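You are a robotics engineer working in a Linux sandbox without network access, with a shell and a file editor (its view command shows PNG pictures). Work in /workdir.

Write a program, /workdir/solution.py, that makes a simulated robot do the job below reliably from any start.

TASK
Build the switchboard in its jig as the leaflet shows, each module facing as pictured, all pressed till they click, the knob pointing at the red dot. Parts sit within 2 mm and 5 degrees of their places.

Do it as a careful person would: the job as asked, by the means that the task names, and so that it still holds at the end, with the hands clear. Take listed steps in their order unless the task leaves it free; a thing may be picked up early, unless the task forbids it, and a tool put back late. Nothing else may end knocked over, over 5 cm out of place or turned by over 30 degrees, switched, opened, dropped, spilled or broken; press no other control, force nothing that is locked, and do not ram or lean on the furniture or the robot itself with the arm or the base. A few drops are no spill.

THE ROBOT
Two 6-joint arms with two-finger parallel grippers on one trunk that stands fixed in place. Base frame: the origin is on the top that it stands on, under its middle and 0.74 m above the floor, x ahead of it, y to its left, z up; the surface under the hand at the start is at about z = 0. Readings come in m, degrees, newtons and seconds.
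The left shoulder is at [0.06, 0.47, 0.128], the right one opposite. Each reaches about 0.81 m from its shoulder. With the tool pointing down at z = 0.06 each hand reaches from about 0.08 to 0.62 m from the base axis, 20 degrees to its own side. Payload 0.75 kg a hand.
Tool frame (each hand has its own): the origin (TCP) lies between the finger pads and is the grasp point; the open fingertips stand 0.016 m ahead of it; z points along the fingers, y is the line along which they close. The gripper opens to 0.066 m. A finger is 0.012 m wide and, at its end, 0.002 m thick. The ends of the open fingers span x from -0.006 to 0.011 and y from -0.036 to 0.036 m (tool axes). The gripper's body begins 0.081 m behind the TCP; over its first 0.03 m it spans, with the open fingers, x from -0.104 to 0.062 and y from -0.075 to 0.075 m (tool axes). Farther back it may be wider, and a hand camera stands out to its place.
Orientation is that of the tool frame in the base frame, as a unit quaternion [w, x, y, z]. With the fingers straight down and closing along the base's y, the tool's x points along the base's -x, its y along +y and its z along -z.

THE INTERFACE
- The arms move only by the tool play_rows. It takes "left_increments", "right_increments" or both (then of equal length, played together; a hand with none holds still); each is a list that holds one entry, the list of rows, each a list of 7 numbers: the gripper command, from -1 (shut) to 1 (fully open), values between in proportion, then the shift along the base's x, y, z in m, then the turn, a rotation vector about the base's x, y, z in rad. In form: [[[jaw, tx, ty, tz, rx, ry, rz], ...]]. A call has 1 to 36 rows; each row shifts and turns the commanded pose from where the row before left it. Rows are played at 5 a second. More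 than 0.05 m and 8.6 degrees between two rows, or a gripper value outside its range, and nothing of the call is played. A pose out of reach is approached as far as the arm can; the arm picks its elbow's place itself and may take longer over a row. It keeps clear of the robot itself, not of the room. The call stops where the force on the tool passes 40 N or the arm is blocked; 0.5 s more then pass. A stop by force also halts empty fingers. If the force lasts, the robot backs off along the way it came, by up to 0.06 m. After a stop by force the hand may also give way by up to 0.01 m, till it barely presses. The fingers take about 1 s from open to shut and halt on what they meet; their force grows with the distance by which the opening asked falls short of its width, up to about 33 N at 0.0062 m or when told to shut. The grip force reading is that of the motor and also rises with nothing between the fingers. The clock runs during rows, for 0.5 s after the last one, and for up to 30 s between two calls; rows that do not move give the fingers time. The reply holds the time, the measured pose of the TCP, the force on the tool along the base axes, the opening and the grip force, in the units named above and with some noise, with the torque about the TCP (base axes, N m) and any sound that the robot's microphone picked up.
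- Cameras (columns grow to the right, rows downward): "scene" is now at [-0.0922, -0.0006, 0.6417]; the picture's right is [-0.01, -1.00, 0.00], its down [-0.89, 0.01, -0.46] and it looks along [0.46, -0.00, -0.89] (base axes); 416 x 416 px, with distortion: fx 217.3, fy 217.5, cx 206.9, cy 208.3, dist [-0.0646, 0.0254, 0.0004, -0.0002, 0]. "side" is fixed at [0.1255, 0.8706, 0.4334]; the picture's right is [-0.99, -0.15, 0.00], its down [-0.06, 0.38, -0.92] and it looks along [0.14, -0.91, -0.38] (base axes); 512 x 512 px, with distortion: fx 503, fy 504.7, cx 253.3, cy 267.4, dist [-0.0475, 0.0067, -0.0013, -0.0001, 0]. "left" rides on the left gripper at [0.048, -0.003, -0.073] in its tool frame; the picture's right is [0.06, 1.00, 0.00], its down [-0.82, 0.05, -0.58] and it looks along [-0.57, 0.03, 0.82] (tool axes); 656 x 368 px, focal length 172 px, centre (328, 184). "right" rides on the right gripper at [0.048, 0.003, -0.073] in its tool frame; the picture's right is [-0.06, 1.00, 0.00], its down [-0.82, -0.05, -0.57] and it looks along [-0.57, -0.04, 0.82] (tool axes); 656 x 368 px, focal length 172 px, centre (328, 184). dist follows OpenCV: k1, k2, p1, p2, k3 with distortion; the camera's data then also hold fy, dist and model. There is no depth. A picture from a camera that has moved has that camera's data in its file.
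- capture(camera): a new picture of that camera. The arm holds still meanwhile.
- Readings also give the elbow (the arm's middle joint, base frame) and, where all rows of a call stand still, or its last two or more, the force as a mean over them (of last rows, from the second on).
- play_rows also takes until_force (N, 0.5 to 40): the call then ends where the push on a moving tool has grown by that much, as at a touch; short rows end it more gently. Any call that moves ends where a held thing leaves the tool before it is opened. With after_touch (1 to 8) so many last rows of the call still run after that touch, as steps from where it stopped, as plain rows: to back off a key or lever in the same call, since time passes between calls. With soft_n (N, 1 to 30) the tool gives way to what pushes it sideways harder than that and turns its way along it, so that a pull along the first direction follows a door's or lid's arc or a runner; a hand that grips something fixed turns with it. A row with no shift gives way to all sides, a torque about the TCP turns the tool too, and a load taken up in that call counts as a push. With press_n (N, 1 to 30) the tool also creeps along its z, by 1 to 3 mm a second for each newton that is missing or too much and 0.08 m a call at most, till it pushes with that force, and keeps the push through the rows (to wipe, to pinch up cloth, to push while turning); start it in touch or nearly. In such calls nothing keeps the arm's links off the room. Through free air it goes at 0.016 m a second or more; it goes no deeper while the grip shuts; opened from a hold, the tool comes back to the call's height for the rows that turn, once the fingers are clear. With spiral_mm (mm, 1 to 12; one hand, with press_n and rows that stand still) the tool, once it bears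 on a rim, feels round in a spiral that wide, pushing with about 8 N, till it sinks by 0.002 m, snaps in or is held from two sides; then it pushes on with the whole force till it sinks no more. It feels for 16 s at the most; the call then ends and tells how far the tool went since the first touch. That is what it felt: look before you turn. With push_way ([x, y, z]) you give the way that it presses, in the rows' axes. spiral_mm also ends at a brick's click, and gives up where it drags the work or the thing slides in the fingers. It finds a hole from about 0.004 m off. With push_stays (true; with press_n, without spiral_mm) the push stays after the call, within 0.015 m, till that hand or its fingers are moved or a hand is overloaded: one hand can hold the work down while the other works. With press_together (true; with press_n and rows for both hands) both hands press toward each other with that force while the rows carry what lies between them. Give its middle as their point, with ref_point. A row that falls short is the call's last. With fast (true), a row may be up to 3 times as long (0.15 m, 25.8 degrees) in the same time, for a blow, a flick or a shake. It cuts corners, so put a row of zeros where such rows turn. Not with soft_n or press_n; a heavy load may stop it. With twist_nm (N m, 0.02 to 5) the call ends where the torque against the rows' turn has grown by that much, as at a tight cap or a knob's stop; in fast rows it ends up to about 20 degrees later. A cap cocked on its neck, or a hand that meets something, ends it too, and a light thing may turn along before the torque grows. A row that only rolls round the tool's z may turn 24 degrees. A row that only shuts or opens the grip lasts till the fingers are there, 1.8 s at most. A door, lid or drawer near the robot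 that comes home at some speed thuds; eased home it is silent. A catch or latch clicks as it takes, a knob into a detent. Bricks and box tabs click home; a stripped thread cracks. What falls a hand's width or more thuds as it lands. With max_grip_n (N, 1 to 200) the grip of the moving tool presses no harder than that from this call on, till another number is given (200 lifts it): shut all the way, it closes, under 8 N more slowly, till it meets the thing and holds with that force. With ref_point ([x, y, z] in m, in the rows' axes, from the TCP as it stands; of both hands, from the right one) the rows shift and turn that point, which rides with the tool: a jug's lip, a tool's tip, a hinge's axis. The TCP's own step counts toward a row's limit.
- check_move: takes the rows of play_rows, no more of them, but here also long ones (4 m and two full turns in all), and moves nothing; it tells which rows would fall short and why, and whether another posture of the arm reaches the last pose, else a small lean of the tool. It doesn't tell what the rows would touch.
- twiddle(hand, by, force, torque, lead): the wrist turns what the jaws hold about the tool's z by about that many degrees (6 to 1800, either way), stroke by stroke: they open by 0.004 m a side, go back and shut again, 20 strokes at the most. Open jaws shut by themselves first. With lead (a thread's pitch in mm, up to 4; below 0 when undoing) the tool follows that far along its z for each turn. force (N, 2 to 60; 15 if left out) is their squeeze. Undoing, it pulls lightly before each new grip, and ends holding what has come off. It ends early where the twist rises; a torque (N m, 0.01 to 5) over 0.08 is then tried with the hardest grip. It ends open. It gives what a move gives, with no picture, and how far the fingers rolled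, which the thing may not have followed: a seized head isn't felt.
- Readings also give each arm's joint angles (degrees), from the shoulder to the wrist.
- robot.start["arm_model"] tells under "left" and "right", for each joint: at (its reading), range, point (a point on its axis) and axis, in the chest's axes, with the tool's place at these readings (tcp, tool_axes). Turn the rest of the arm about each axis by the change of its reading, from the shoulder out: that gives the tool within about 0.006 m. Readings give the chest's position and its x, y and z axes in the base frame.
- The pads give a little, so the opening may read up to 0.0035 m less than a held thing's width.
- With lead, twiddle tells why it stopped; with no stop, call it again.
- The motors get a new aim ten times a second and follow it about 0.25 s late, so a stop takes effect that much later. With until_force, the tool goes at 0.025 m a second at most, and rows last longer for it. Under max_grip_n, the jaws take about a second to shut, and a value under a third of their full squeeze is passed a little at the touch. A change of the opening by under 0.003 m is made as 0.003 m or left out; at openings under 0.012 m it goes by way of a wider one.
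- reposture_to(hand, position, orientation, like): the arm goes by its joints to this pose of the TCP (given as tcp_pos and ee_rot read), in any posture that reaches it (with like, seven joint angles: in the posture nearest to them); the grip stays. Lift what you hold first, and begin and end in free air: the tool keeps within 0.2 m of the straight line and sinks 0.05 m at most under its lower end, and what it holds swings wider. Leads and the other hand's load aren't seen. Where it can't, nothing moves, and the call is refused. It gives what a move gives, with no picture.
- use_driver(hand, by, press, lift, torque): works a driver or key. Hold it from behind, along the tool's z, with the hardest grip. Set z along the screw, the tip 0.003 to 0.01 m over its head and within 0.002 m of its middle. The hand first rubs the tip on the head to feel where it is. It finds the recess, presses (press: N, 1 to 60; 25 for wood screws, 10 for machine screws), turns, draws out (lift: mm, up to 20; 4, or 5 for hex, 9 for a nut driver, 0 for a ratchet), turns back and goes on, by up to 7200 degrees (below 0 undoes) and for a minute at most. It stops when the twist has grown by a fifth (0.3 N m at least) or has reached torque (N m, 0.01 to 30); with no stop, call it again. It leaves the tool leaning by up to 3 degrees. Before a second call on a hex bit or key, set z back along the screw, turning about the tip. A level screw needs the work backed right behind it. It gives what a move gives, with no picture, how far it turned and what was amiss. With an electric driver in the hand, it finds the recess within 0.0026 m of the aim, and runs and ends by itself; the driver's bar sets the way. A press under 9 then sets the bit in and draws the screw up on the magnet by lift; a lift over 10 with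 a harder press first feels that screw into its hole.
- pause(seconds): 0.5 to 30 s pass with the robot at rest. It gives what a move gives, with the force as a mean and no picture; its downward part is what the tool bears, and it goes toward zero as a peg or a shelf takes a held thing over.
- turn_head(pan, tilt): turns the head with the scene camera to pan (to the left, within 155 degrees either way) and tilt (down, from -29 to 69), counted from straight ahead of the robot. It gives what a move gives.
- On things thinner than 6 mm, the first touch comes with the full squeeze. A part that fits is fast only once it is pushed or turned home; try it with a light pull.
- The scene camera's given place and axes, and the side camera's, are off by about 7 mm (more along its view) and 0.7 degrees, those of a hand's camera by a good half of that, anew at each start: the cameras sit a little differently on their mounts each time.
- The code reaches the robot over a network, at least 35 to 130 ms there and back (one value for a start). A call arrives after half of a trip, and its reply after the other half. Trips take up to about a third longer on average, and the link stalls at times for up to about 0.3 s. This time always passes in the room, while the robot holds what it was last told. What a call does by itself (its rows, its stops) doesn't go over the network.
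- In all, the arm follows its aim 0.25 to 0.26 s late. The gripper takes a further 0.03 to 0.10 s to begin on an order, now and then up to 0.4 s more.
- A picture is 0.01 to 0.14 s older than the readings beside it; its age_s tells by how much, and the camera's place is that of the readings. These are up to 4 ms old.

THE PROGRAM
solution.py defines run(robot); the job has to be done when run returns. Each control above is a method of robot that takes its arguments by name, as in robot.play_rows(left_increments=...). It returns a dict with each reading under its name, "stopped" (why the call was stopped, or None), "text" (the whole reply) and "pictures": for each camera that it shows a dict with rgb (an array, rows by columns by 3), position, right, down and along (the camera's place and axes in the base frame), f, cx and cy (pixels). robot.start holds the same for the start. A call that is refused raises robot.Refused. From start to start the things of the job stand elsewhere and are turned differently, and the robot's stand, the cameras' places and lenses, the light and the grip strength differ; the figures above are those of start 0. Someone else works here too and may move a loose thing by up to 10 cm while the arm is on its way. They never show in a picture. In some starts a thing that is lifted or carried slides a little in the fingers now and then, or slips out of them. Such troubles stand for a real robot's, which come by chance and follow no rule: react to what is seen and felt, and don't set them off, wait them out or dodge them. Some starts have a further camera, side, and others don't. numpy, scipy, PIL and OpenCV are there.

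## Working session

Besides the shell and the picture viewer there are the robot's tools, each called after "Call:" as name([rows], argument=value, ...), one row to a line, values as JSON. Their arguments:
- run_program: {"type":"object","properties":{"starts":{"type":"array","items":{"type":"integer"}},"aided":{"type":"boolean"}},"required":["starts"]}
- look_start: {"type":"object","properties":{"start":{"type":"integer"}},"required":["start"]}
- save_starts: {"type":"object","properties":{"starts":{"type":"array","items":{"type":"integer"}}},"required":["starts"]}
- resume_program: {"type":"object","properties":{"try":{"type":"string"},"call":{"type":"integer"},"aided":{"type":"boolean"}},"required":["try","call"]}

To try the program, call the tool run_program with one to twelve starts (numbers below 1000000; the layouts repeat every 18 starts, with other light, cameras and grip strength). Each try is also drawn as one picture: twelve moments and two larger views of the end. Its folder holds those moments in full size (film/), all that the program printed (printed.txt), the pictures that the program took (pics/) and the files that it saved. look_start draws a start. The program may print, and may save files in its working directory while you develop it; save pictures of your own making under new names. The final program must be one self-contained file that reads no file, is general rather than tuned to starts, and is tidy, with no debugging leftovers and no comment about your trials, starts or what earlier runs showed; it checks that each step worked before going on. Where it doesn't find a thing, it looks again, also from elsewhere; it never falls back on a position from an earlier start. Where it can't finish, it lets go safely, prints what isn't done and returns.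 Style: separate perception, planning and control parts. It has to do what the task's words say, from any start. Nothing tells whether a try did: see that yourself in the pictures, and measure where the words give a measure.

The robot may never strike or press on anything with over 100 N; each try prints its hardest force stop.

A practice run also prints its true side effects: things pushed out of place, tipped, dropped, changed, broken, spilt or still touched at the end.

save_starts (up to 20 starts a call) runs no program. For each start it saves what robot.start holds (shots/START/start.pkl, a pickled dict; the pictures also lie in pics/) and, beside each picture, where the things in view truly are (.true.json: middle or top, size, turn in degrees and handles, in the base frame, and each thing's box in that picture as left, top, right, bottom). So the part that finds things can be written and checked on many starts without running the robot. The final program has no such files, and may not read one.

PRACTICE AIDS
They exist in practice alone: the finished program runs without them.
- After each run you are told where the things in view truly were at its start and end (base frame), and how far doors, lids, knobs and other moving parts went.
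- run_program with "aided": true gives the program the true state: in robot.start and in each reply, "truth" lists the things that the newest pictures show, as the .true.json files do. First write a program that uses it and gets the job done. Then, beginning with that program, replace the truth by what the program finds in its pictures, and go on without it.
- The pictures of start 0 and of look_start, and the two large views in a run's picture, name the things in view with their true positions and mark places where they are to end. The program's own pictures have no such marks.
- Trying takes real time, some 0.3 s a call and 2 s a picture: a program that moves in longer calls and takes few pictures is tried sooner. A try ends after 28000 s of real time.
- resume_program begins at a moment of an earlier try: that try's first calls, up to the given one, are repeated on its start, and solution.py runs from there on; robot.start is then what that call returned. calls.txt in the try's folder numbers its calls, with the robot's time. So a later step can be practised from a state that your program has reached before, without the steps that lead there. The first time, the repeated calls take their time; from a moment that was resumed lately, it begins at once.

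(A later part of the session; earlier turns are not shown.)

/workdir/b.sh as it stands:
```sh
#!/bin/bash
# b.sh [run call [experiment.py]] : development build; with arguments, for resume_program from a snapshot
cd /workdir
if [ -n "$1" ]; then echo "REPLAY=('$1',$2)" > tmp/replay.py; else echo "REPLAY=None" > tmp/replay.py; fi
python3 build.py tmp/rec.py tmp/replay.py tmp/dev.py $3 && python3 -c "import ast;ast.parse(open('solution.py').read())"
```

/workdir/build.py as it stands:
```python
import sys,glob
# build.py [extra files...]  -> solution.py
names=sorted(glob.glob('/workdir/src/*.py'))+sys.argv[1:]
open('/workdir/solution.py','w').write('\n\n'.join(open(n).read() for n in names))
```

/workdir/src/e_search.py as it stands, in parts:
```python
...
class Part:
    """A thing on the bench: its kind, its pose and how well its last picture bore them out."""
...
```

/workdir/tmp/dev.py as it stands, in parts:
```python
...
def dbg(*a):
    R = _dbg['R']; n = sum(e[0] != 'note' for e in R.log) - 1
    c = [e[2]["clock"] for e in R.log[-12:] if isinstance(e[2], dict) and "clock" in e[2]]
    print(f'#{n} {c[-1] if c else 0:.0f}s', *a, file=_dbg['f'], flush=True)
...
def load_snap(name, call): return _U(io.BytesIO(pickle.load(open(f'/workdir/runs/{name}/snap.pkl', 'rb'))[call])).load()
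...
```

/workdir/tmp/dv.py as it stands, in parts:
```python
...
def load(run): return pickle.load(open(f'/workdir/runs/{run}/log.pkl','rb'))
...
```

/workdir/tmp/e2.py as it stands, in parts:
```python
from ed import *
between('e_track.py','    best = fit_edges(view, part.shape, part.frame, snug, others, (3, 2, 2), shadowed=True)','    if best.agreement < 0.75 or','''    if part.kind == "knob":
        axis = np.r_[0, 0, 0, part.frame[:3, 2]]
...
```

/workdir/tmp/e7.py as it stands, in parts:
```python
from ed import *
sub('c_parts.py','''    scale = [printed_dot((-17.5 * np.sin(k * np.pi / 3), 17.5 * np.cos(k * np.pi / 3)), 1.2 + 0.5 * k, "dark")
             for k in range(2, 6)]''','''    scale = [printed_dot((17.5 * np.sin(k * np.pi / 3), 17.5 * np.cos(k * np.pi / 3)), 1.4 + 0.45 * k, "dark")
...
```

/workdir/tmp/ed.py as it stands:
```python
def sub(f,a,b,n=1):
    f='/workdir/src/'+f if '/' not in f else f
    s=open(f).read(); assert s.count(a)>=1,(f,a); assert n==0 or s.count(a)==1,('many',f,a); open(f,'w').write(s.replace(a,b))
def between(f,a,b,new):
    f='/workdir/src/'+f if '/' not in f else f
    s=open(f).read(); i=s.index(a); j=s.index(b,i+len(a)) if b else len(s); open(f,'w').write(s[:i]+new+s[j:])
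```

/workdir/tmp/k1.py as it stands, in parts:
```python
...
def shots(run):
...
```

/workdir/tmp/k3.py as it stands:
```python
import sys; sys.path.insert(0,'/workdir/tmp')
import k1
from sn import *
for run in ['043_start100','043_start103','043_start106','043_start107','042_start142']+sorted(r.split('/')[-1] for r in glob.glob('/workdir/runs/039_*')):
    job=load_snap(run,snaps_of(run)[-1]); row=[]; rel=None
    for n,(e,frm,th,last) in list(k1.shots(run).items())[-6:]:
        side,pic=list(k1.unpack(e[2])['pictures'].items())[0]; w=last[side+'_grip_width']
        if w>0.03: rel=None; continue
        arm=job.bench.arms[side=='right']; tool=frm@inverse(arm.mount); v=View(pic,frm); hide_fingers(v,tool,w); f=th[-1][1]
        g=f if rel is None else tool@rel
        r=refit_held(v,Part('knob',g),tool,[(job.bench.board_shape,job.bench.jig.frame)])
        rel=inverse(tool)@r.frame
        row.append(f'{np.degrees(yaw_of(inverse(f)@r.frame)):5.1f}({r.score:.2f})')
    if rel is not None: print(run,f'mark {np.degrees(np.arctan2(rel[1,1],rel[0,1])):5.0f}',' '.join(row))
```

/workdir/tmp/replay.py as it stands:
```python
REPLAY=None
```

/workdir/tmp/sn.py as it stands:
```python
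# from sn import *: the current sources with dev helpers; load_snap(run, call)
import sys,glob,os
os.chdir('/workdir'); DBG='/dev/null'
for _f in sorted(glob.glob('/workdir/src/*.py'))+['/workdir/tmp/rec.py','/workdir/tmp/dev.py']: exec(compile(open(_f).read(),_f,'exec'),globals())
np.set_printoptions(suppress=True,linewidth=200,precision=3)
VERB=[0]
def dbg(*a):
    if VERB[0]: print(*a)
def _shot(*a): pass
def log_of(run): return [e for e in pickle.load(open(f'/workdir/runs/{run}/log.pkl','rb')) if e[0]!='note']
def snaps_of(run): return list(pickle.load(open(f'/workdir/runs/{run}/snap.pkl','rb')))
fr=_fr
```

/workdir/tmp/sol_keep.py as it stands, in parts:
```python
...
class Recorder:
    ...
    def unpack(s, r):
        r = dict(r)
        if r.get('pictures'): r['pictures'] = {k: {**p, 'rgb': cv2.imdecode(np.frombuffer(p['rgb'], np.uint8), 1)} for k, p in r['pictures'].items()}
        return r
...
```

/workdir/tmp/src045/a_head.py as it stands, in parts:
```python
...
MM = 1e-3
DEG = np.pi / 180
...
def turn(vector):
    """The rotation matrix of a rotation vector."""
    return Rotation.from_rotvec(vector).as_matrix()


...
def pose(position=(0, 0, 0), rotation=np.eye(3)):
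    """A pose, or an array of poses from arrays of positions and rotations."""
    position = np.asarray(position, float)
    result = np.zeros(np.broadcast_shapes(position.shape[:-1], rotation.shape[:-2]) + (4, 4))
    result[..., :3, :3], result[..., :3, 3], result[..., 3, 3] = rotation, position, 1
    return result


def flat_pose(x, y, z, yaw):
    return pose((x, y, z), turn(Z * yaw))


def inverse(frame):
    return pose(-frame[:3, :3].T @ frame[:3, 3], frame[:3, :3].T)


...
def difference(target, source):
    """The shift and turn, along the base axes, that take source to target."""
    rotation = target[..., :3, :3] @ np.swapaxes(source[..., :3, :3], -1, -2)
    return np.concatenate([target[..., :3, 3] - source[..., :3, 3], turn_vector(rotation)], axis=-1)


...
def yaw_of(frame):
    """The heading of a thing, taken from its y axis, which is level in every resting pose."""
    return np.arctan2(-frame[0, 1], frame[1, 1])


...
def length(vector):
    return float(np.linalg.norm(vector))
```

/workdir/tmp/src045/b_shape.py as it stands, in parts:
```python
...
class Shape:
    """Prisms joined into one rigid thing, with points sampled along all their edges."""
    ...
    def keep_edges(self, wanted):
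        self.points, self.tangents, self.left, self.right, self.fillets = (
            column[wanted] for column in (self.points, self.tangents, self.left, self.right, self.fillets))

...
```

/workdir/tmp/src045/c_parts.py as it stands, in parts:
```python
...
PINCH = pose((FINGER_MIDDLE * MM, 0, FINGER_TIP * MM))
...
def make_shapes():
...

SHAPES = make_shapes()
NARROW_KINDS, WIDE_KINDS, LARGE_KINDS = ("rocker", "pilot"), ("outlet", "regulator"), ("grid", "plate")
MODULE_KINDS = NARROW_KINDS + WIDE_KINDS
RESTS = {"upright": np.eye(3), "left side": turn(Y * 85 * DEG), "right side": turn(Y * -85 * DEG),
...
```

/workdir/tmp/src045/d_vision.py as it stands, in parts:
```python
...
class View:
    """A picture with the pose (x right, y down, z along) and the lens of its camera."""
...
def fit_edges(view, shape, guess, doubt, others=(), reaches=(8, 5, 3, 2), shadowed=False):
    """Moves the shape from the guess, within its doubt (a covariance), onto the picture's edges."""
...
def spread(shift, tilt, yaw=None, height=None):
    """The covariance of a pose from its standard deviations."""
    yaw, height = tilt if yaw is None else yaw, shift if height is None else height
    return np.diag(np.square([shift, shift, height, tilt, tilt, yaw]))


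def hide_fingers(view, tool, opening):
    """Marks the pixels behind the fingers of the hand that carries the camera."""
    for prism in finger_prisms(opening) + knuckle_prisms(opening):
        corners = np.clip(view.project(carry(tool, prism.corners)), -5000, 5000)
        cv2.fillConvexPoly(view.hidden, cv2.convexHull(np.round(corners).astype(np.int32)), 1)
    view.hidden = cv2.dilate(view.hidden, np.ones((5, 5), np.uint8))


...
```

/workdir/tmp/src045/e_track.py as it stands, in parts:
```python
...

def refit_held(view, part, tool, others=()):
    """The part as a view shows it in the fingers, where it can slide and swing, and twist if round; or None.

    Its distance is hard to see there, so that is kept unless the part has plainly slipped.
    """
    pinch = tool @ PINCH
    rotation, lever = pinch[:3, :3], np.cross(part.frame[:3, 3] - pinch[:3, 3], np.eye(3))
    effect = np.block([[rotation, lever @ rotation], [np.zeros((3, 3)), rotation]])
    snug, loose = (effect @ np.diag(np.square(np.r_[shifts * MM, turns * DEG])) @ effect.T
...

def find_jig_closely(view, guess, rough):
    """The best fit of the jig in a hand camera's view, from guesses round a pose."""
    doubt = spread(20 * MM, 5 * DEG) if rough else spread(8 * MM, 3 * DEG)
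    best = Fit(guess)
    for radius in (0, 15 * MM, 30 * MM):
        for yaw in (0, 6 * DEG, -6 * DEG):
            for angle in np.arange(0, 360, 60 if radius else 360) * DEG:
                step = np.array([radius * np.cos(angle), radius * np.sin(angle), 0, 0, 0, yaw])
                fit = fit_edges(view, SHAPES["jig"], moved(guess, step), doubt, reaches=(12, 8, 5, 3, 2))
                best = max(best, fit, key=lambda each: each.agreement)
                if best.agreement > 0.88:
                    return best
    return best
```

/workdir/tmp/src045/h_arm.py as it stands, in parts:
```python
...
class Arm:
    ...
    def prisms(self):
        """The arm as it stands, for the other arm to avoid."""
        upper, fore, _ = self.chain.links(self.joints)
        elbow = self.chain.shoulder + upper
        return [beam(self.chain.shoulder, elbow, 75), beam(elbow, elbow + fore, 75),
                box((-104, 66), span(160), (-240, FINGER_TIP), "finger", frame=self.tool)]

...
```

View /workdir/tmp/a.png

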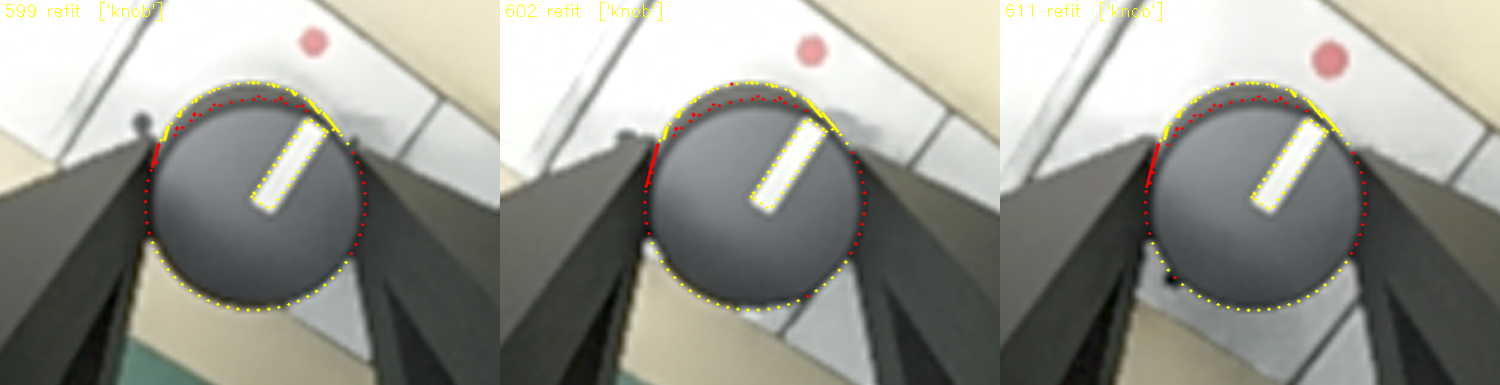

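```bash
cd /workdir/tmp && cat > k4.py <<'EOF'
import sys; sys.path.insert(0,'/workdir/tmp')
import k1
from sn import *
K=SHAPES['knob']; PT=Shape(K.prisms[1:],0.7); DISC=Shape(K.prisms[:1]); PT.keep_edges(np.abs(PT.tangents[:,2])<0.5)
T={'043_start100':2,'043_start103':-4,'045_start104':2,'043_start106':0,'043_start107':0,'042_start142':0}
for run in list(T)+sorted(r.split('/')[-1] for r in glob.glob('/workdir/runs/039_*')):
    job=load_snap(run,snaps_of(run)[-1]); row=[]; rel=None
    for n,(e,frm,th,last) in list(k1.shots(run).items())[-4:]:
        side,pic=list(k1.unpack(e[2])['pictures'].items())[0]; w=last[side+'_grip_width']
        if w>0.03: rel=None; continue
        arm=job.bench.arms[side=='right']; tool=frm@inverse(arm.mount); v=View(pic,frm); hide_fingers(v,tool,w); f=th[-1][1]
        ax=np.r_[0,0,0,f[:3,2]]
        r=fit_edges(v,PT,f,spread(1*MM,0.01*DEG,height=0.1*MM)+np.outer(ax,ax)*(6*DEG)**2,[(DISC,f)],(2,2,2),shadowed=True)
        rel=inverse(tool)@r.frame; d=inverse(f)@r.frame
        row.append(f'{np.degrees(yaw_of(d)):5.1f}({r.agreement:.2f},{r.count:.0f},{d[0,3]*1000:4.1f})')
    if rel is not None: print(run,T.get(run,'?'),f'mark {np.degrees(np.arctan2(rel[1,1],rel[0,1])):5.0f}',' '.join(row))
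EOF
python3 k4.py
```

```text
043_start100 2 mark    78   1.1(1.00,43, 0.2)   4.0(1.00,42, 0.4)   3.0(1.00,42, 0.3)   2.3(1.00,42, 0.3)
043_start103 -4 mark  -123  -3.2(0.98,46,-0.3)  -2.0(1.00,50,-0.1)  -2.7(0.98,50,-0.2)  -1.9(0.98,50,-0.1)
045_start104 2 mark    30   2.5(1.00,57, 0.4)   2.3(1.00,57, 0.3)   2.1(1.00,57, 0.3)   2.4(1.00,57, 0.3)
043_start106 0 mark   179   0.5(0.98,57, 0.1)   0.3(1.00,57, 0.0)   0.2(1.00,57, 0.0)   0.1(1.00,57, 0.0)
043_start107 0 mark     1  -0.5(0.88,57,-0.0)  -0.0(0.93,57, 0.0)  -0.0(0.88,57, 0.0)  -0.1(0.93,57, 0.0)
042_start142 0 mark  -178  -1.0(0.95,42,-0.1)  -0.5(1.00,42,-0.0)  -0.7(0.95,42,-0.1)  -0.6(1.00,42,-0.1)
039_start138 ? mark   -59  -1.6(1.00,41,-0.4)  -1.8(1.00,40,-0.2)  -1.6(1.00,41,-0.1)  -1.7(1.00,40,-0.1)
039_start139 ? mark  -122   1.0(1.00,48, 0.1)   1.2(1.00,48, 0.1)   0.7(1.00,46, 0.1)   0.9(1.00,48, 0.1)
039_start140 ? mark    31   0.9(1.00,57, 0.2)   0.5(1.00,57, 0.0)   0.4(1.00,57, 0.0)   0.5(1.00,57, 0.1)
039_start141 ? mark   -93   0.9(1.00,41, 0.0)   1.6(1.00,39, 0.0)   2.1(1.00,39, 0.0)   2.5(1.00,39, 0.1)
039_start142 ? mark  -177  -1.8(0.90,42,-0.1)  -1.9(0.98,42,-0.2)  -1.9(1.00,42,-0.2)  -1.7(1.00,42,-0.2)
039_start143 ? mark  -119  -0.4(1.00,52,-0.0)  -0.4(0.98,52,-0.1)  -0.2(0.98,52,-0.1)  -0.7(0.98,52,-0.1)
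039_start144 ? mark    -1   0.3(0.95,57, 0.0)   0.3(0.96,57, 0.1)  -0.1(0.96,57,-0.0)   0.4(0.93,57, 0.0)
039_start145 ? mark   122  -1.3(1.00,56,-0.2)  -1.0(1.00,56,-0.1)  -0.9(1.00,56,-0.1)  -1.2(0.96,56,-0.2)
039_start146 ? mark  -149  -1.1(1.00,57,-0.1)  -1.2(1.00,57,-0.1)  -1.2(1.00,57,-0.2)  -1.0(1.00,57,-0.1)
039_start147 ? mark  -149  -0.5(1.00,57,-0.1)  -0.5(1.00,57,-0.1)  -0.6(1.00,57,-0.1)  -0.7(1.00,57,-0.1)
039_start148 ? mark  -120  -0.1(0.98,48,-0.0)  -0.1(1.00,48,-0.0)   0.0(1.00,48,-0.0)  -0.2(1.00,48,-0.1)
```

```bash
cd /workdir/tmp && cat > e4.py <<'EOF'
from ed import *
between('e_track.py','def refit_held(','def find_jig_closely','''def with_pointer_read(view, part):
    """The part; if it is the knob, twisted to the direction in which its pointer alone is seen to lie."""
    if part.kind != "knob":
        return part
    axis = np.r_[0, 0, 0, part.frame[:3, 2]]
    doubt = spread(1 * MM, 0.01 * DEG, height=0.1 * MM) + np.outer(axis, axis) * (6 * DEG) ** 2
    for twist in np.array([0, -15, 15, -30, 30]) * DEG:
        fit = fit_edges(view, POINTER, part.frame @ flat_pose(0, 0, 0, twist), doubt, [(KNOB_BODY, part.frame)],
                        (3, 2, 2), shadowed=True)
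        if fit.agreement > 0.8 and fit.count > 20:
            return Part(part.kind, part.frame @ flat_pose(0, 0, 0, yaw_of(inverse(part.frame) @ fit.frame)), part.score)
    return part


def refit_held(view, part, tool, others=()):
    """The part as a view shows it in the fingers, where it can slide and swing; or None.

    Its distance is hard to see there, so that is kept unless the part has plainly slipped.
    """
    part, pinch = with_pointer_read(view, part), tool @ PINCH
    rotation, lever = pinch[:3, :3], np.cross(part.frame[:3, 3] - pinch[:3, 3], np.eye(3))
    effect = np.block([[rotation, lever @ rotation], [np.zeros((3, 3)), rotation]])
    snug, loose = (effect @ np.diag(np.square(np.r_[shifts * MM, turns * DEG])) @ effect.T
                   for shifts, turns in np.array([[(0.8, 0.5, 0.1), (0.7, 1.2, 0.7)], [(3, 1.5, 3), (2, 4.5, 2)]]))
    best = fit_edges(view, part.shape, part.frame, snug, others, (3, 2, 2), shadowed=True)
    if best.agreement < 0.75 or length(difference(best.frame, part.frame)[:3]) > 1.5 * MM:
        in_pinch, handicap = inverse(pinch) @ part.frame, 1.15
        slips = product((0, -2.5, 2.5, -6, 6), (0, -4, 4, 8, 12), (0, -8, 8, -18, 18))
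        for x, z, swing in sorted(slips, key=length):
            guess = pinch @ pose((x * MM, 0, z * MM), turn(Y * swing * DEG)) @ in_pinch
            fit = fit_edges(view, part.shape, guess, loose, others, (5, 3, 2), shadowed=True)
            if fit.evidence > max(best.evidence, 0) * handicap:
                best, handicap = fit, 1.04
            if best.agreement > 0.85:
                break
    return with_pointer_read(view, Part(part.kind, best.frame, best.agreement)) if best.agreement > 0.52 else None


''')
sub('c_parts.py','SHAPES = make_shapes()\n','SHAPES = make_shapes()\nKNOB_BODY, POINTER = (Shape([prism], 0.7) for prism in SHAPES["knob"].prisms)\n')
EOF
python3 e4.py; python3 - <<'EOF'
from ed import *
sub('/workdir/tmp/k3.py',"['043_start100',","['045_start104','043_start100',")
sub('/workdir/tmp/k3.py',"g=f if rel is None else","g=f@flat_pose(0,0,0,float(sys.argv[1])*DEG) if rel is None else")
EOF
python3 k3.py 0 & python3 k3.py 22 > o1.txt; wait; cat o1.txt
```

```text
045_start104 mark    30   2.6(0.93)   2.5(0.99)   2.2(0.99)   2.5(0.98)
043_start100 mark    78   1.2(0.98)   4.2(0.96)   3.2(0.97)   2.5(0.97)
043_start103 mark  -123  -3.3(0.97)  -1.4(0.96)  -2.3(0.97)  -2.0(0.93)
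043_start106 mark   180   0.2(0.98)   0.5(0.96)   0.3(0.98)   0.1(0.98)   0.0(0.99)  -0.0(0.99)
043_start107 mark     1  -0.1(0.87)  -0.3(0.87)  -0.4(0.94)  -0.1(0.90)   0.0(0.91)  -0.0(0.88)
042_start142 mark  -178  -1.2(0.96)  -1.0(0.94)  -1.0(0.95)  -0.5(0.99)  -0.7(0.97)  -0.6(0.98)
039_start138 mark   -59  -2.5(0.99)  -2.2(0.99)  -2.1(0.95)  -2.2(0.96)
039_start139 mark  -122   0.8(0.97)   1.6(0.98)   1.1(0.91)   1.3(0.96)   0.7(0.96)   0.9(0.97)
039_start140 mark    31   0.9(0.97)   0.5(0.97)   0.4(0.98)   0.6(0.97)
039_start141 mark   -94   1.0(0.99)   2.1(0.95)   2.6(0.99)   3.1(0.91)
039_start142 mark  -177  -1.9(0.99)  -1.8(0.93)  -1.9(0.95)  -1.8(0.99)
039_start143 mark  -119   0.5(0.99)   0.0(0.90)  -0.4(0.93)  -0.3(0.98)  -0.2(0.93)  -0.7(0.92)
039_start144 mark    -1   0.3(0.95)   0.3(0.94)  -0.2(0.97)   0.3(0.82)
039_start145 mark   123  -2.1(0.91)  -2.1(0.94)  -1.6(0.97)  -1.3(0.97)  -1.1(0.98)  -1.4(0.94)
039_start146 mark  -149  -1.0(0.88)  -1.2(0.97)  -1.3(0.95)  -1.0(0.97)
039_start147 mark  -149  -0.3(0.93)  -0.4(0.96)  -0.5(0.97)  -0.6(0.96)
039_start148 mark  -119  -3.1(0.99)  -1.1(0.99)  -0.9(0.95)  -0.6(0.95)  -0.3(0.99)  -0.5(0.93)
045_start104 mark    30   2.6(0.93)   2.5(0.98)   2.2(0.99)   2.5(0.98)
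043_start100 mark    78   1.3(0.98)   4.2(0.96)   3.3(0.96)   2.5(0.97)
043_start103 mark  -123  -3.3(0.97)  -1.4(0.95)  -2.2(0.97)  -2.0(0.93)
043_start106 mark   180   0.2(0.98)   0.5(0.96)   0.3(0.98)   0.1(0.98)   0.0(0.99)  -0.0(0.99)
043_start107 mark     1  -0.2(0.87)  -0.3(0.87)  -0.4(0.94)  -0.0(0.90)   0.0(0.91)   0.0(0.88)
042_start142 mark  -178  -1.2(0.96)  -1.0(0.94)  -1.0(0.95)  -0.5(0.99)  -0.7(0.97)  -0.6(0.99)
039_start138 mark   -59  -2.3(0.99)  -2.2(1.00)  -2.1(0.94)  -2.2(0.95)
039_start139 mark  -122   0.9(0.97)   1.6(0.98)   1.1(0.91)   1.3(0.95)   0.7(0.96)   0.9(0.97)
039_start140 mark    31   0.9(0.97)   0.5(0.97)   0.4(0.98)   0.6(0.97)
039_start141 mark   -94   1.1(0.99)   2.1(0.95)   2.6(0.99)   3.1(0.91)
039_start142 mark  -177  -1.9(0.99)  -1.8(0.93)  -1.9(0.95)  -1.8(0.99)
039_start143 mark  -119   0.6(0.99)   0.0(0.89)  -0.4(0.93)  -0.3(0.98)  -0.2(0.93)  -0.8(0.92)
039_start144 mark    -1   0.3(0.95)   0.4(0.94)  -0.2(0.96)   0.3(0.82)
039_start145 mark   123  -2.1(0.91)  -2.1(0.94)  -1.6(0.97)  -1.3(0.97)  -1.1(0.98)  -1.4(0.94)
039_start146 mark  -149  -1.0(0.88)  -1.2(0.97)  -1.3(0.95)  -1.0(0.97)
039_start147 mark  -149  -0.3(0.93)  -0.4(0.96)  -0.5(0.97)  -0.6(0.96)
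039_start148 mark  -119  -3.0(0.99)  -1.0(0.99)  -0.6(0.95)  -0.4(0.96)  -0.3(0.99)  -0.5(0.93)
```

```bash
cd /workdir && ./b.sh && cp -r src tmp/src046
```

```text
(no output)
```

Call:
run_program(starts=[149,150,151,152,153,154,155,156,157,158,159,160])

```text
start 149: the program ran to its end; ended at 669 s after 419 calls; force stops 0; side effects: none; picture: runs/046_start149/film.png
truly, at the start (base frame, m): module grid middle [0.097, 0.235, 0.005], turned -168.0 degrees; pilot light middle [0.21, 0.078, 0.011], turned -172.0 degrees; rocker switch middle [0.168, -0.053, 0.011], turned -122.0 degrees; rocker switch middle [0.237, -0.376, 0.011], turned 10.0 degrees; rocker switch middle [0.233, -0.103, 0.011], turned -166.0 degrees; fan regulator middle [0.351, -0.291, 0.019], turned -108.0 degrees; outlet module middle [0.388, -0.127, 0.015], turned -83.0 degrees; regulator knob middle [0.316, -0.09, 0.007], turned -91.0 degrees; face plate middle [0.401, 0.225, 0.005], turned 98.0 degrees; switchboard leaflet middle [0.604, -0.003, 0.133], turned -98.0 degrees
truly, at the end (base frame, m): module grid middle [0.288, 0.071, 0.035], turned -90.0 degrees; pilot light middle [0.288, 0.151, 0.038], turned -90.0 degrees; rocker switch middle [0.288, 0.105, 0.039], turned -89.0 degrees; rocker switch middle [0.288, 0.082, 0.039], turned -90.0 degrees; rocker switch middle [0.288, 0.128, 0.039], turned -90.0 degrees; fan regulator middle [0.288, 0.048, 0.041], turned -90.0 degrees; outlet module middle [0.288, 0.002, 0.037], turned -90.0 degrees; regulator knob middle [0.288, 0.048, 0.059], turned -93.0 degrees; face plate middle [0.288, 0.071, 0.045], turned -90.0 degrees

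start 150: the program ran to its end; ended at 630 s after 408 calls; force stops 0; side effects: none; picture: runs/046_start150/film.png
truly, at the start (base frame, m): module grid middle [0.231, 0.401, 0.005], turned -132.0 degrees; pilot light middle [0.03, -0.123, 0.011], turned -174.0 degrees; rocker switch middle [0.129, -0.082, 0.011], turned 111.0 degrees; rocker switch middle [0.187, -0.176, 0.011], turned -10.0 degrees; rocker switch middle [0.289, -0.159, 0.011], turned 21.0 degrees; fan regulator middle [0.404, -0.062, 0.019], turned -171.0 degrees; outlet module middle [0.343, -0.274, 0.015], turned -165.0 degrees; regulator knob middle [0.39, -0.172, 0.007], turned 109.0 degrees; face plate middle [0.459, 0.342, 0.005], turned -6.0 degrees; switchboard leaflet middle [0.584, -0.003, 0.133], turned -99.0 degrees
truly, at the end (base frame, m): module grid middle [0.288, 0.02, 0.035], turned -90.0 degrees; pilot light middle [0.287, 0.1, 0.038], turned -90.0 degrees; rocker switch middle [0.287, 0.054, 0.039], turned -90.0 degrees; rocker switch middle [0.288, 0.031, 0.039], turned -90.0 degrees; rocker switch middle [0.287, 0.077, 0.039], turned -90.0 degrees; fan regulator middle [0.288, -0.003, 0.041], turned -90.0 degrees; outlet module middle [0.288, -0.049, 0.037], turned -90.0 degrees; regulator knob middle [0.288, -0.003, 0.059], turned -89.0 degrees; face plate middle [0.288, 0.02, 0.045], turned -90.0 degrees
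Mishap: the pilot is not where it was

start 151: the program ran to its end; ended at 901 s after 567 calls; force stops 0; side effects: none; picture: runs/046_start151/film.png
truly, at the start (base frame, m): module grid middle [0.17, 0.204, 0.005], turned -129.0 degrees; pilot light middle [0.377, -0.433, 0.011], turned -154.0 degrees; rocker switch middle [0.173, -0.065, 0.011], turned 14.0 degrees; rocker switch middle [0.008, -0.333, 0.011], turned -99.0 degrees; rocker switch middle [0.2, -0.181, 0.011], turned 111.0 degrees; fan regulator middle [0.211, -0.355, 0.019], turned -54.0 degrees; outlet module middle [0.31, -0.34, 0.015], turned 9.0 degrees; regulator knob middle [0.378, -0.189, 0.007], turned 84.0 degrees; face plate middle [0.47, 0.24, 0.005], turned -54.0 degrees; switchboard leaflet middle [0.586, -0.167, 0.133], turned -93.0 degrees
truly, at the end (base frame, m): module grid middle [0.288, -0.08, 0.035], turned -90.0 degrees; pilot light middle [0.288, 0.0, 0.038], turned 90.0 degrees; rocker switch middle [0.288, -0.046, 0.039], turned -90.0 degrees; rocker switch middle [0.288, -0.069, 0.039], turned -90.0 degrees; rocker switch middle [0.288, -0.023, 0.039], turned -90.0 degrees; fan regulator middle [0.288, -0.103, 0.041], turned -90.0 degrees; outlet module middle [0.288, -0.149, 0.037], turned -90.0 degrees; regulator knob middle [0.288, -0.103, 0.059], turned -90.0 degrees; face plate middle [0.288, -0.08, 0.045], turned -90.0 degrees; green spool middle [0.399, 0.79, 0.031], turned -180.0 degrees; red spool middle [0.399, 0.84, 0.031], turned 180.0 degrees; switchboard leaflet middle [0.586, -0.167, 0.133], turned -93.0 degrees
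Mishap: the right arm fell short
Mishap: the plate does not enter its seat
Mishap: the plate is not where it was

start 152: the program ran to its end; ended at 604 s after 387 calls; force stops 1, the hardest at 40 N; side effects: none; picture: runs/046_start152/film.png
truly, at the start (base frame, m): module grid middle [0.094, 0.157, 0.005], turned 89.0 degrees; pilot light middle [0.127, -0.075, 0.011], turned -176.0 degrees; rocker switch middle [0.049, -0.137, 0.011], turned -25.0 degrees; rocker switch middle [0.269, -0.365, 0.011], turned 90.0 degrees; rocker switch middle [0.336, -0.21, 0.011], turned -113.0 degrees; fan regulator middle [0.422, -0.355, 0.019], turned 161.0 degrees; outlet module middle [0.183, -0.37, 0.015], turned 7.0 degrees; regulator knob middle [0.417, -0.279, 0.007], turned -131.0 degrees; face plate middle [0.371, 0.298, 0.005], turned 135.0 degrees; switchboard leaflet middle [0.558, -0.087, 0.133], turned -88.0 degrees
truly, at the end (base frame, m): module grid middle [0.238, -0.079, 0.035], turned -90.0 degrees; pilot light middle [0.238, 0.001, 0.038], turned 90.0 degrees; rocker switch middle [0.238, -0.045, 0.039], turned -90.0 degrees; rocker switch middle [0.238, -0.068, 0.039], turned -90.0 degrees; rocker switch middle [0.238, -0.022, 0.039], turned -90.0 degrees; fan regulator middle [0.238, -0.102, 0.041], turned -90.0 degrees; outlet module middle [0.238, -0.148, 0.037], turned -90.0 degrees; regulator knob middle [0.238, -0.102, 0.059], turned -89.0 degrees; face plate middle [0.238, -0.079, 0.045], turned -90.0 degrees; green spool middle [0.349, 0.79, 0.031], turned -180.0 degrees; red spool middle [0.349, 0.84, 0.031], turned -180.0 degrees

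start 153: the program ran to its end; ended at 664 s after 423 calls; force stops 0; side effects: none; picture: runs/046_start153/film.png
truly, at the start (base frame, m): module grid middle [0.164, 0.186, 0.005], turned 77.0 degrees; pilot light middle [0.48, -0.114, 0.011], turned -93.0 degrees; rocker switch middle [0.224, -0.164, 0.011], turned 78.0 degrees; rocker switch middle [0.163, -0.299, 0.011], turned 64.0 degrees; rocker switch middle [0.34, -0.184, 0.011], turned 94.0 degrees; fan regulator middle [0.353, -0.287, 0.019], turned -69.0 degrees; outlet module middle [0.453, -0.288, 0.015], turned -87.0 degrees; regulator knob middle [0.407, -0.171, 0.007], turned 67.0 degrees; face plate middle [0.381, 0.411, 0.005], turned -107.0 degrees; switchboard leaflet middle [0.646, 0.035, 0.133], turned -93.0 degrees
truly, at the end (base frame, m): module grid middle [0.337, 0.02, 0.035], turned -90.0 degrees; pilot light middle [0.338, 0.101, 0.038], turned -90.0 degrees; rocker switch middle [0.337, 0.055, 0.039], turned -90.0 degrees; rocker switch middle [0.337, 0.032, 0.039], turned -90.0 degrees; rocker switch middle [0.337, 0.078, 0.039], turned -90.0 degrees; fan regulator middle [0.337, -0.003, 0.041], turned -90.0 degrees; outlet module middle [0.337, -0.049, 0.037], turned -90.0 degrees; regulator knob middle [0.337, -0.003, 0.059], turned -90.0 degrees; face plate middle [0.337, 0.02, 0.045], turned 90.0 degrees
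Mishap: the pilot is not where it was

start 154: the program ran to its end; ended at 618 s after 404 calls; force stops 0; side effects: none; picture: runs/046_start154/film.png
truly, at the start (base frame, m): module grid middle [0.15, 0.081, 0.005], turned 79.0 degrees; pilot light middle [0.279, -0.337, 0.011], turned 148.0 degrees; rocker switch middle [0.221, -0.202, 0.011], turned 132.0 degrees; rocker switch middle [0.129, -0.341, 0.011], turned 54.0 degrees; rocker switch middle [0.322, -0.171, 0.011], turned 98.0 degrees; fan regulator middle [0.479, -0.334, 0.019], turned -92.0 degrees; outlet module middle [0.404, -0.238, 0.015], turned -117.0 degrees; regulator knob middle [0.486, -0.257, 0.007], turned 142.0 degrees; face plate middle [0.473, 0.422, 0.005], turned -50.0 degrees; switchboard leaflet middle [0.636, -0.046, 0.133], turned -94.0 degrees
truly, at the end (base frame, m): module grid middle [0.338, 0.021, 0.035], turned -90.0 degrees; pilot light middle [0.338, 0.101, 0.038], turned -90.0 degrees; rocker switch middle [0.338, 0.055, 0.039], turned -90.0 degrees; rocker switch middle [0.338, 0.032, 0.039], turned -90.0 degrees; rocker switch middle [0.338, 0.078, 0.039], turned -89.0 degrees; fan regulator middle [0.338, -0.002, 0.041], turned -90.0 degrees; outlet module middle [0.338, -0.048, 0.037], turned -90.0 degrees; regulator knob middle [0.338, -0.002, 0.059], turned -90.0 degrees; face plate middle [0.338, 0.021, 0.045], turned 90.0 degrees
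Mishap: the plate is not held fit for seating
Mishap: the left arm was stopped

start 155: the program ran to its end; ended at 583 s after 391 calls; force stops 0; side effects: none; picture: runs/046_start155/film.png
truly, at the start (base frame, m): module grid middle [0.138, 0.193, 0.005], turned -166.0 degrees; pilot light middle [0.148, -0.005, 0.011], turned -124.0 degrees; rocker switch middle [0.179, -0.256, 0.011], turned -68.0 degrees; rocker switch middle [0.292, -0.329, 0.011], turned -157.0 degrees; rocker switch middle [0.281, -0.19, 0.011], turned 13.0 degrees; fan regulator middle [0.349, -0.485, 0.019], turned -8.0 degrees; outlet module middle [0.379, -0.275, 0.015], turned 97.0 degrees; regulator knob middle [0.409, 0.013, 0.007], turned -169.0 degrees; face plate middle [0.347, 0.389, 0.005], turned 10.0 degrees; switchboard leaflet middle [0.552, -0.031, 0.133], turned -89.0 degrees
truly, at the end (base frame, m): module grid middle [0.288, 0.02, 0.035], turned -90.0 degrees; pilot light middle [0.288, 0.1, 0.038], turned -90.0 degrees; rocker switch middle [0.288, 0.054, 0.039], turned -90.0 degrees; rocker switch middle [0.288, 0.031, 0.039], turned -90.0 degrees; rocker switch middle [0.288, 0.077, 0.039], turned -89.0 degrees; fan regulator middle [0.288, -0.003, 0.041], turned -90.0 degrees; outlet module middle [0.288, -0.049, 0.037], turned -90.0 degrees; regulator knob middle [0.288, -0.003, 0.059], turned -91.0 degrees; face plate middle [0.288, 0.02, 0.045], turned -90.0 degrees

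start 156: the program ran to its end; ended at 604 s after 378 calls; force stops 0; side effects: none; picture: runs/046_start156/film.png
truly, at the start (base frame, m): module grid middle [0.106, 0.272, 0.005], turned 139.0 degrees; pilot light middle [0.18, -0.197, 0.011], turned -101.0 degrees; rocker switch middle [0.145, -0.128, 0.011], turned -56.0 degrees; rocker switch middle [0.226, -0.419, 0.017], turned 58.0 degrees; rocker switch middle [0.418, -0.135, 0.011], turned 77.0 degrees; fan regulator middle [0.345, -0.384, 0.019], turned -140.0 degrees; outlet module middle [0.382, -0.234, 0.015], turned -35.0 degrees; regulator knob middle [0.442, -0.011, 0.007], turned 178.0 degrees; face plate middle [0.346, 0.325, 0.005], turned -128.0 degrees; switchboard leaflet middle [0.618, -0.095, 0.133], turned -88.0 degrees
truly, at the end (base frame, m): module grid middle [0.288, -0.03, 0.035], turned -90.0 degrees; pilot light middle [0.288, 0.05, 0.038], turned -90.0 degrees; rocker switch middle [0.288, 0.004, 0.039], turned -90.0 degrees; rocker switch middle [0.288, -0.019, 0.039], turned -90.0 degrees; rocker switch middle [0.288, 0.027, 0.039], turned -90.0 degrees; fan regulator middle [0.288, -0.053, 0.041], turned -90.0 degrees; outlet module middle [0.288, -0.099, 0.037], turned -90.0 degrees; regulator knob middle [0.288, -0.053, 0.059], turned -91.0 degrees; face plate middle [0.288, -0.03, 0.045], turned 90.0 degrees
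Mishap: the knob is not where it was

start 157: the program ran to its end; ended at 636 s after 411 calls; force stops 1, the hardest at 40 N; side effects: none; picture: runs/046_start157/film.png
truly, at the start (base frame, m): module grid middle [0.151, 0.255, 0.005], turned 149.0 degrees; pilot light middle [0.463, -0.228, 0.011], turned 115.0 degrees; rocker switch middle [0.233, -0.259, 0.011], turned -33.0 degrees; rocker switch middle [0.322, -0.436, 0.011], turned 136.0 degrees; rocker switch middle [0.457, -0.103, 0.011], turned 103.0 degrees; fan regulator middle [0.287, -0.53, 0.019], turned -26.0 degrees; outlet module middle [0.339, -0.316, 0.015], turned -82.0 degrees; regulator knob middle [0.473, -0.377, 0.007], turned -23.0 degrees; face plate middle [0.502, 0.204, 0.005], turned -88.0 degrees; switchboard leaflet middle [0.611, -0.172, 0.133], turned -88.0 degrees
truly, at the end (base frame, m): module grid middle [0.338, -0.081, 0.035], turned -90.0 degrees; pilot light middle [0.338, 0.0, 0.038], turned 90.0 degrees; rocker switch middle [0.338, -0.046, 0.039], turned -90.0 degrees; rocker switch middle [0.338, -0.069, 0.039], turned -90.0 degrees; rocker switch middle [0.338, -0.023, 0.039], turned -90.0 degrees; fan regulator middle [0.338, -0.104, 0.041], turned -90.0 degrees; outlet module middle [0.338, -0.15, 0.037], turned -90.0 degrees; regulator knob middle [0.338, -0.104, 0.059], turned -89.0 degrees; face plate middle [0.338, -0.081, 0.045], turned -90.0 degrees; green spool middle [0.449, 0.79, 0.031], turned -180.0 degrees

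start 158: the program ran to its end; ended at 762 s after 478 calls; force stops 0; side effects: none; picture: runs/046_start158/film.png
truly, at the start (base frame, m): module grid middle [0.39, -0.211, 0.005], turned -15.0 degrees; pilot light middle [0.216, 0.348, 0.011], turned 116.0 degrees; rocker switch middle [0.289, 0.133, 0.011], turned 56.0 degrees; rocker switch middle [0.259, 0.227, 0.011], turned 177.0 degrees; rocker switch middle [0.18, 0.146, 0.011], turned 171.0 degrees; fan regulator middle [-0.006, 0.157, 0.019], turned -142.0 degrees; outlet module middle [0.132, 0.223, 0.015], turned -81.0 degrees; regulator knob middle [0.046, 0.293, 0.007], turned -57.0 degrees; face plate middle [0.131, -0.273, 0.005], turned 163.0 degrees
truly, at the end (base frame, m): module grid middle [0.162, -0.021, 0.035], turned 90.0 degrees; pilot light middle [0.162, -0.101, 0.038], turned 90.0 degrees; rocker switch middle [0.162, -0.055, 0.039], turned 90.0 degrees; rocker switch middle [0.162, -0.032, 0.039], turned 90.0 degrees; rocker switch middle [0.162, -0.078, 0.039], turned 90.0 degrees; fan regulator middle [0.162, 0.002, 0.041], turned 90.0 degrees; outlet module middle [0.162, 0.048, 0.037], turned 90.0 degrees; regulator knob middle [0.162, 0.002, 0.059], turned 91.0 degrees; face plate middle [0.162, -0.021, 0.045], turned 90.0 degrees
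Mishap: the rocker is not where it was

start 159: the program ran to its end; ended at 611 s after 413 calls; force stops 0; side effects: none; picture: runs/046_start159/film.png
truly, at the start (base frame, m): module grid middle [0.145, 0.102, 0.005], turned 2.0 degrees; pilot light middle [0.494, -0.356, 0.011], turned -117.0 degrees; rocker switch middle [0.175, -0.085, 0.011], turned 23.0 degrees; rocker switch middle [0.201, -0.416, 0.011], turned -134.0 degrees; rocker switch middle [0.229, -0.219, 0.011], turned -152.0 degrees; fan regulator middle [0.474, -0.482, 0.019], turned -137.0 degrees; outlet module middle [0.351, -0.374, 0.015], turned 6.0 degrees; regulator knob middle [0.439, -0.19, 0.007], turned 167.0 degrees; face plate middle [0.247, 0.329, 0.005], turned 177.0 degrees; switchboard leaflet middle [0.667, -0.156, 0.133], turned -86.0 degrees
truly, at the end (base frame, m): module grid middle [0.338, -0.08, 0.035], turned -90.0 degrees; pilot light middle [0.338, 0.0, 0.038], turned -90.0 degrees; rocker switch middle [0.338, -0.046, 0.039], turned -91.0 degrees; rocker switch middle [0.338, -0.069, 0.039], turned -91.0 degrees; rocker switch middle [0.338, -0.023, 0.039], turned -90.0 degrees; fan regulator middle [0.338, -0.103, 0.041], turned -90.0 degrees; outlet module middle [0.338, -0.149, 0.037], turned -90.0 degrees; regulator knob middle [0.338, -0.103, 0.059], turned -90.0 degrees; face plate middle [0.338, -0.08, 0.045], turned -90.0 degrees; green spool middle [0.449, 0.79, 0.031], turned -180.0 degrees

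start 160: the program ran to its end; ended at 643 s after 403 calls; force stops 0; side effects: none; picture: runs/046_start160/film.png
truly, at the start (base frame, m): module grid middle [0.101, 0.167, 0.005], turned -76.0 degrees; pilot light middle [0.114, -0.153, 0.011], turned 12.0 degrees; rocker switch middle [0.142, -0.078, 0.011], turned 17.0 degrees; rocker switch middle [0.056, -0.304, 0.017], turned 104.0 degrees; rocker switch middle [0.214, -0.16, 0.011], turned -133.0 degrees; fan regulator middle [0.255, -0.292, 0.019], turned 90.0 degrees; outlet module middle [0.369, -0.166, 0.015], turned -122.0 degrees; regulator knob middle [0.371, -0.024, 0.007], turned -163.0 degrees; face plate middle [0.265, 0.311, 0.005], turned -96.0 degrees; switchboard leaflet middle [0.522, 0.152, 0.133], turned -86.0 degrees
truly, at the end (base frame, m): module grid middle [0.238, 0.02, 0.035], turned -90.0 degrees; pilot light middle [0.238, 0.101, 0.038], turned 90.0 degrees; rocker switch middle [0.238, 0.032, 0.039], turned -90.0 degrees; rocker switch middle [0.238, 0.055, 0.039], turned -90.0 degrees; rocker switch middle [0.238, 0.078, 0.039], turned -90.0 degrees; fan regulator middle [0.238, -0.003, 0.041], turned -90.0 degrees; outlet module middle [0.238, -0.049, 0.037], turned -90.0 degrees; regulator knob middle [0.238, -0.003, 0.059], turned -91.0 degrees; face plate middle [0.238, 0.02, 0.045], turned -90.0 degrees; switchboard leaflet middle [0.522, 0.152, 0.133], turned -86.0 degrees
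```

```bash
cd /workdir && awk '/PICK .* knob/{f=1} f' runs/046_start149/dbg.txt | cut -c1-150 | grep -v nudge | tail -22; for s in 152 157; do echo == $s; python3 - <<EOF
import pickle
L=[e for e in pickle.load(open('runs/046_start$s/log.pkl','rb')) if e[0]!='note']
for i,e in enumerate(L):
    if isinstance(e[2],dict) and e[2].get('stopped'): print(i,e[2]['stopped']); n=i
import re
for l in open('runs/046_start$s/dbg.txt'):
    m=re.match(r'#(\d+)',l)
    if m and n-14<=int(m.group(1))<=n+4: print(l[:170].rstrip())
EOF
done; cd tmp;  python3 ov.py 046_start149 $(grep "held knob" ../runs/046_start149/dbg.txt | tail -3 | sed 's/#\([0-9]*\) .*/\1/' | paste -sd,) 3 40
```

```text
#384 616s PUT right knob (0.410,0.060,0.000) upright y-90
#388 624s   let go (0.408,0.060,0.006) upright y-90 [-0.3  0.1  1.5]
#389 625s   jaw 45 -> 45.1
#390 627s PICK left knob (0.408,0.060,0.006) upright y-90 lean 0 w25 
#393 638s    refit knob -> knob 0.65 [-0.3 -0.9 -6.7  0.1 -1.1  5.7]
#395 640s    refit knob -> knob 0.61 [-0.5 -0.3 -0.7  0.4 -0.5 -1.6]
#397 643s   jaw 0 -> 23.5
#399 645s    held knob -> 0.83 slip [ 0.5  0.1 -0.   0.2 -0.6  0.2]
#399 645s SEAT left knob
#401 648s    held knob -> 0.92 slip [-0.1 -0.   0.   0.5 -0.  -1.9]
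#401 648s    sight board [-1.2 -0.1 -0.4 -0.  -0.4  0. ] part in board [24.6  2.9 85.7 -0.4  0.2  2.3]
#402 649s       step 1 to z 82.0 err [0.2 0.3 0.3 0.3 0.1] [ 4.4 -7.3 -0.1]
#403 651s       step 3 to z 73.0 err [ 0.  -1.4  2.4  0.1 -0.1] [ 0.1 -1.8  2.3]
#404 651s    held knob -> 0.97 slip [ 0.  -0.1  0.  -0.1 -0.1  1.8]
#404 651s    sight board [ 0.4  0.4  0.4  0.2 -0.1 -0. ] part in board [23.2 -1.7 75.1 -0.1 -0.4 -2. ]
#413 658s    held knob -> 0.78 slip [ 0.   0.1 -0.  -0.1  0.3 -1.6]
#413 658s    sight board [ 0.  -0.5 -0.4 -0.2  0.5  0.1] part in board [23.2 -0.1 55.1  0.5  0.6  1.2]
#416 661s   pushed [-0.5 -0.1 -1.7 -0.1  0.  -0.4] [ 1.3 -3.4 15.2] clicks 6 pops 0
#416 661s   let go (0.279,0.043,0.050) upright y-90 [ 1.3 -3.4 15.2]
#417 662s   jaw 34 -> 32.9
#418 663s SECURED knob
#419 669s END cpu 63s
== 152
52 stopped in row 1 (left hand): the force on the tool passed its limit at 40 N (the readings are from after the stop); the commanded pose is now the measured one
#39 73s examine rocker [ 0.267 -0.377] 0.56
#39 73s    recognise [ 0.265 -0.382] -> rocker 1.34 (0.267,-0.354,0.009) right side y89
#41 76s examine rocker [ 0.428 -0.369] 0.96
#41 76s    recognise [ 0.417 -0.359] -> regulator 1.37 (0.420,-0.363,-0.000) upright y160
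#43 79s examine knob [ 0.41  -0.285] 0.51
#43 79s    recognise [ 0.387 -0.242] -> None
#43 79s    recognise [ 0.417 -0.287] -> knob 1.29 (0.416,-0.287,0.001) upright y-133
#45 82s examine rocker [ 0.344 -0.213] 0.54
#45 82s    recognise [ 0.339 -0.212] -> rocker 1.29 (0.329,-0.233,0.009) right side y-114
#45 82s PICK left grid (0.097,0.154,0.000) upright y88 lean 20 w13
#48 92s    refit grid -> grid 0.97 [ 0.8 -0.9 -1.3 -0.1  0.2  0.1]
#50 94s    refit grid -> grid 0.93 [-0.2 -0.1 -0.2 -0.1  0.2  0.1]
#53 98s   jaw 0 -> 12.6
#55 100s    held grid -> 0.94 slip [ 0.1  0.  -0.  -0.4  0.6  0.1]
#55 100s PUT left grid (0.380,-0.030,-0.001) upright y90
== 157
279 stopped in row 1 (right hand): the force on the tool passed its limit at 40 N (the readings are from after the stop); the commanded pose is now the measured one
#265 419s    held rocker -> 0.86 slip [ 0.1 -0.1  0.   0.2 -0.2 -0.1]
#265 419s    sight board [ 0.3  0.7 -0.2 -0.   0.3  0.1] part in board [-10.4   0.7  84.6   0.2   0.    0. ]
#266 420s       step 2 to z 73.0 err [-1.3  0.6  2.4  0.3  0.3] [4.2 7.2 0.1]
#267 422s       step 4 to z 62.0 err [ 1.   0.7 -0.9  0.3 -0. ] [0.8 1.7 2.2]
#268 422s    held rocker -> 0.86 slip [-0.1  0.3  0.  -0.3  0.2 -0.4]
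#268 422s    sight board [ 0.5 -0.3  0.3  0.1 -0.2 -0.1] part in board [-9.6  3.3 60.7  6.9  8.9  0.2]
#269 423s       step 3 to z 55.0 err [-0.1  0.2  0.3 -0.2 -0.3] [0.3 1.7 2.2]
#270 424s       step 3 to z 49.5 err [-0.3 -0.7 -0.7 -0.2 -0.2] [1.5 1.1 2.6]
#271 429s       step 20 to z 28.0 err [-0.  -0.2 -1.4  0.   0. ] [-5.5 -7.1 -0.5]
#272 429s    held rocker -> 0.93 slip [ 0.1 -0.1  0.  -0.1  0.3 -0.2]
#272 429s    sight board [-0.1 -0.2 -0.2  0.  -0.7  0.1] part in board [-11.5   0.3  26.8  -0.8  -0.3   0.4]
#278 435s   pushed [ 0.3 -0.6  0.4  0.4 -0.3  0. ] [ 3.2  1.5 21.4] clicks 3 pops 0
#278 435s   let go (0.334,-0.059,0.022) upright y-89 [ 3.2  1.5 21.4]
#280 437s   jaw 54 -> 54.1
#281 438s SECURED rocker
#281 438s PICK right regulator (0.290,-0.519,0.000) upright y-26 lean 0 w45
#283 443s    refit regulator -> regulator 0.97 [ 0.1 -0.6  0.3 -0.3 -0.1 -0. ]
```

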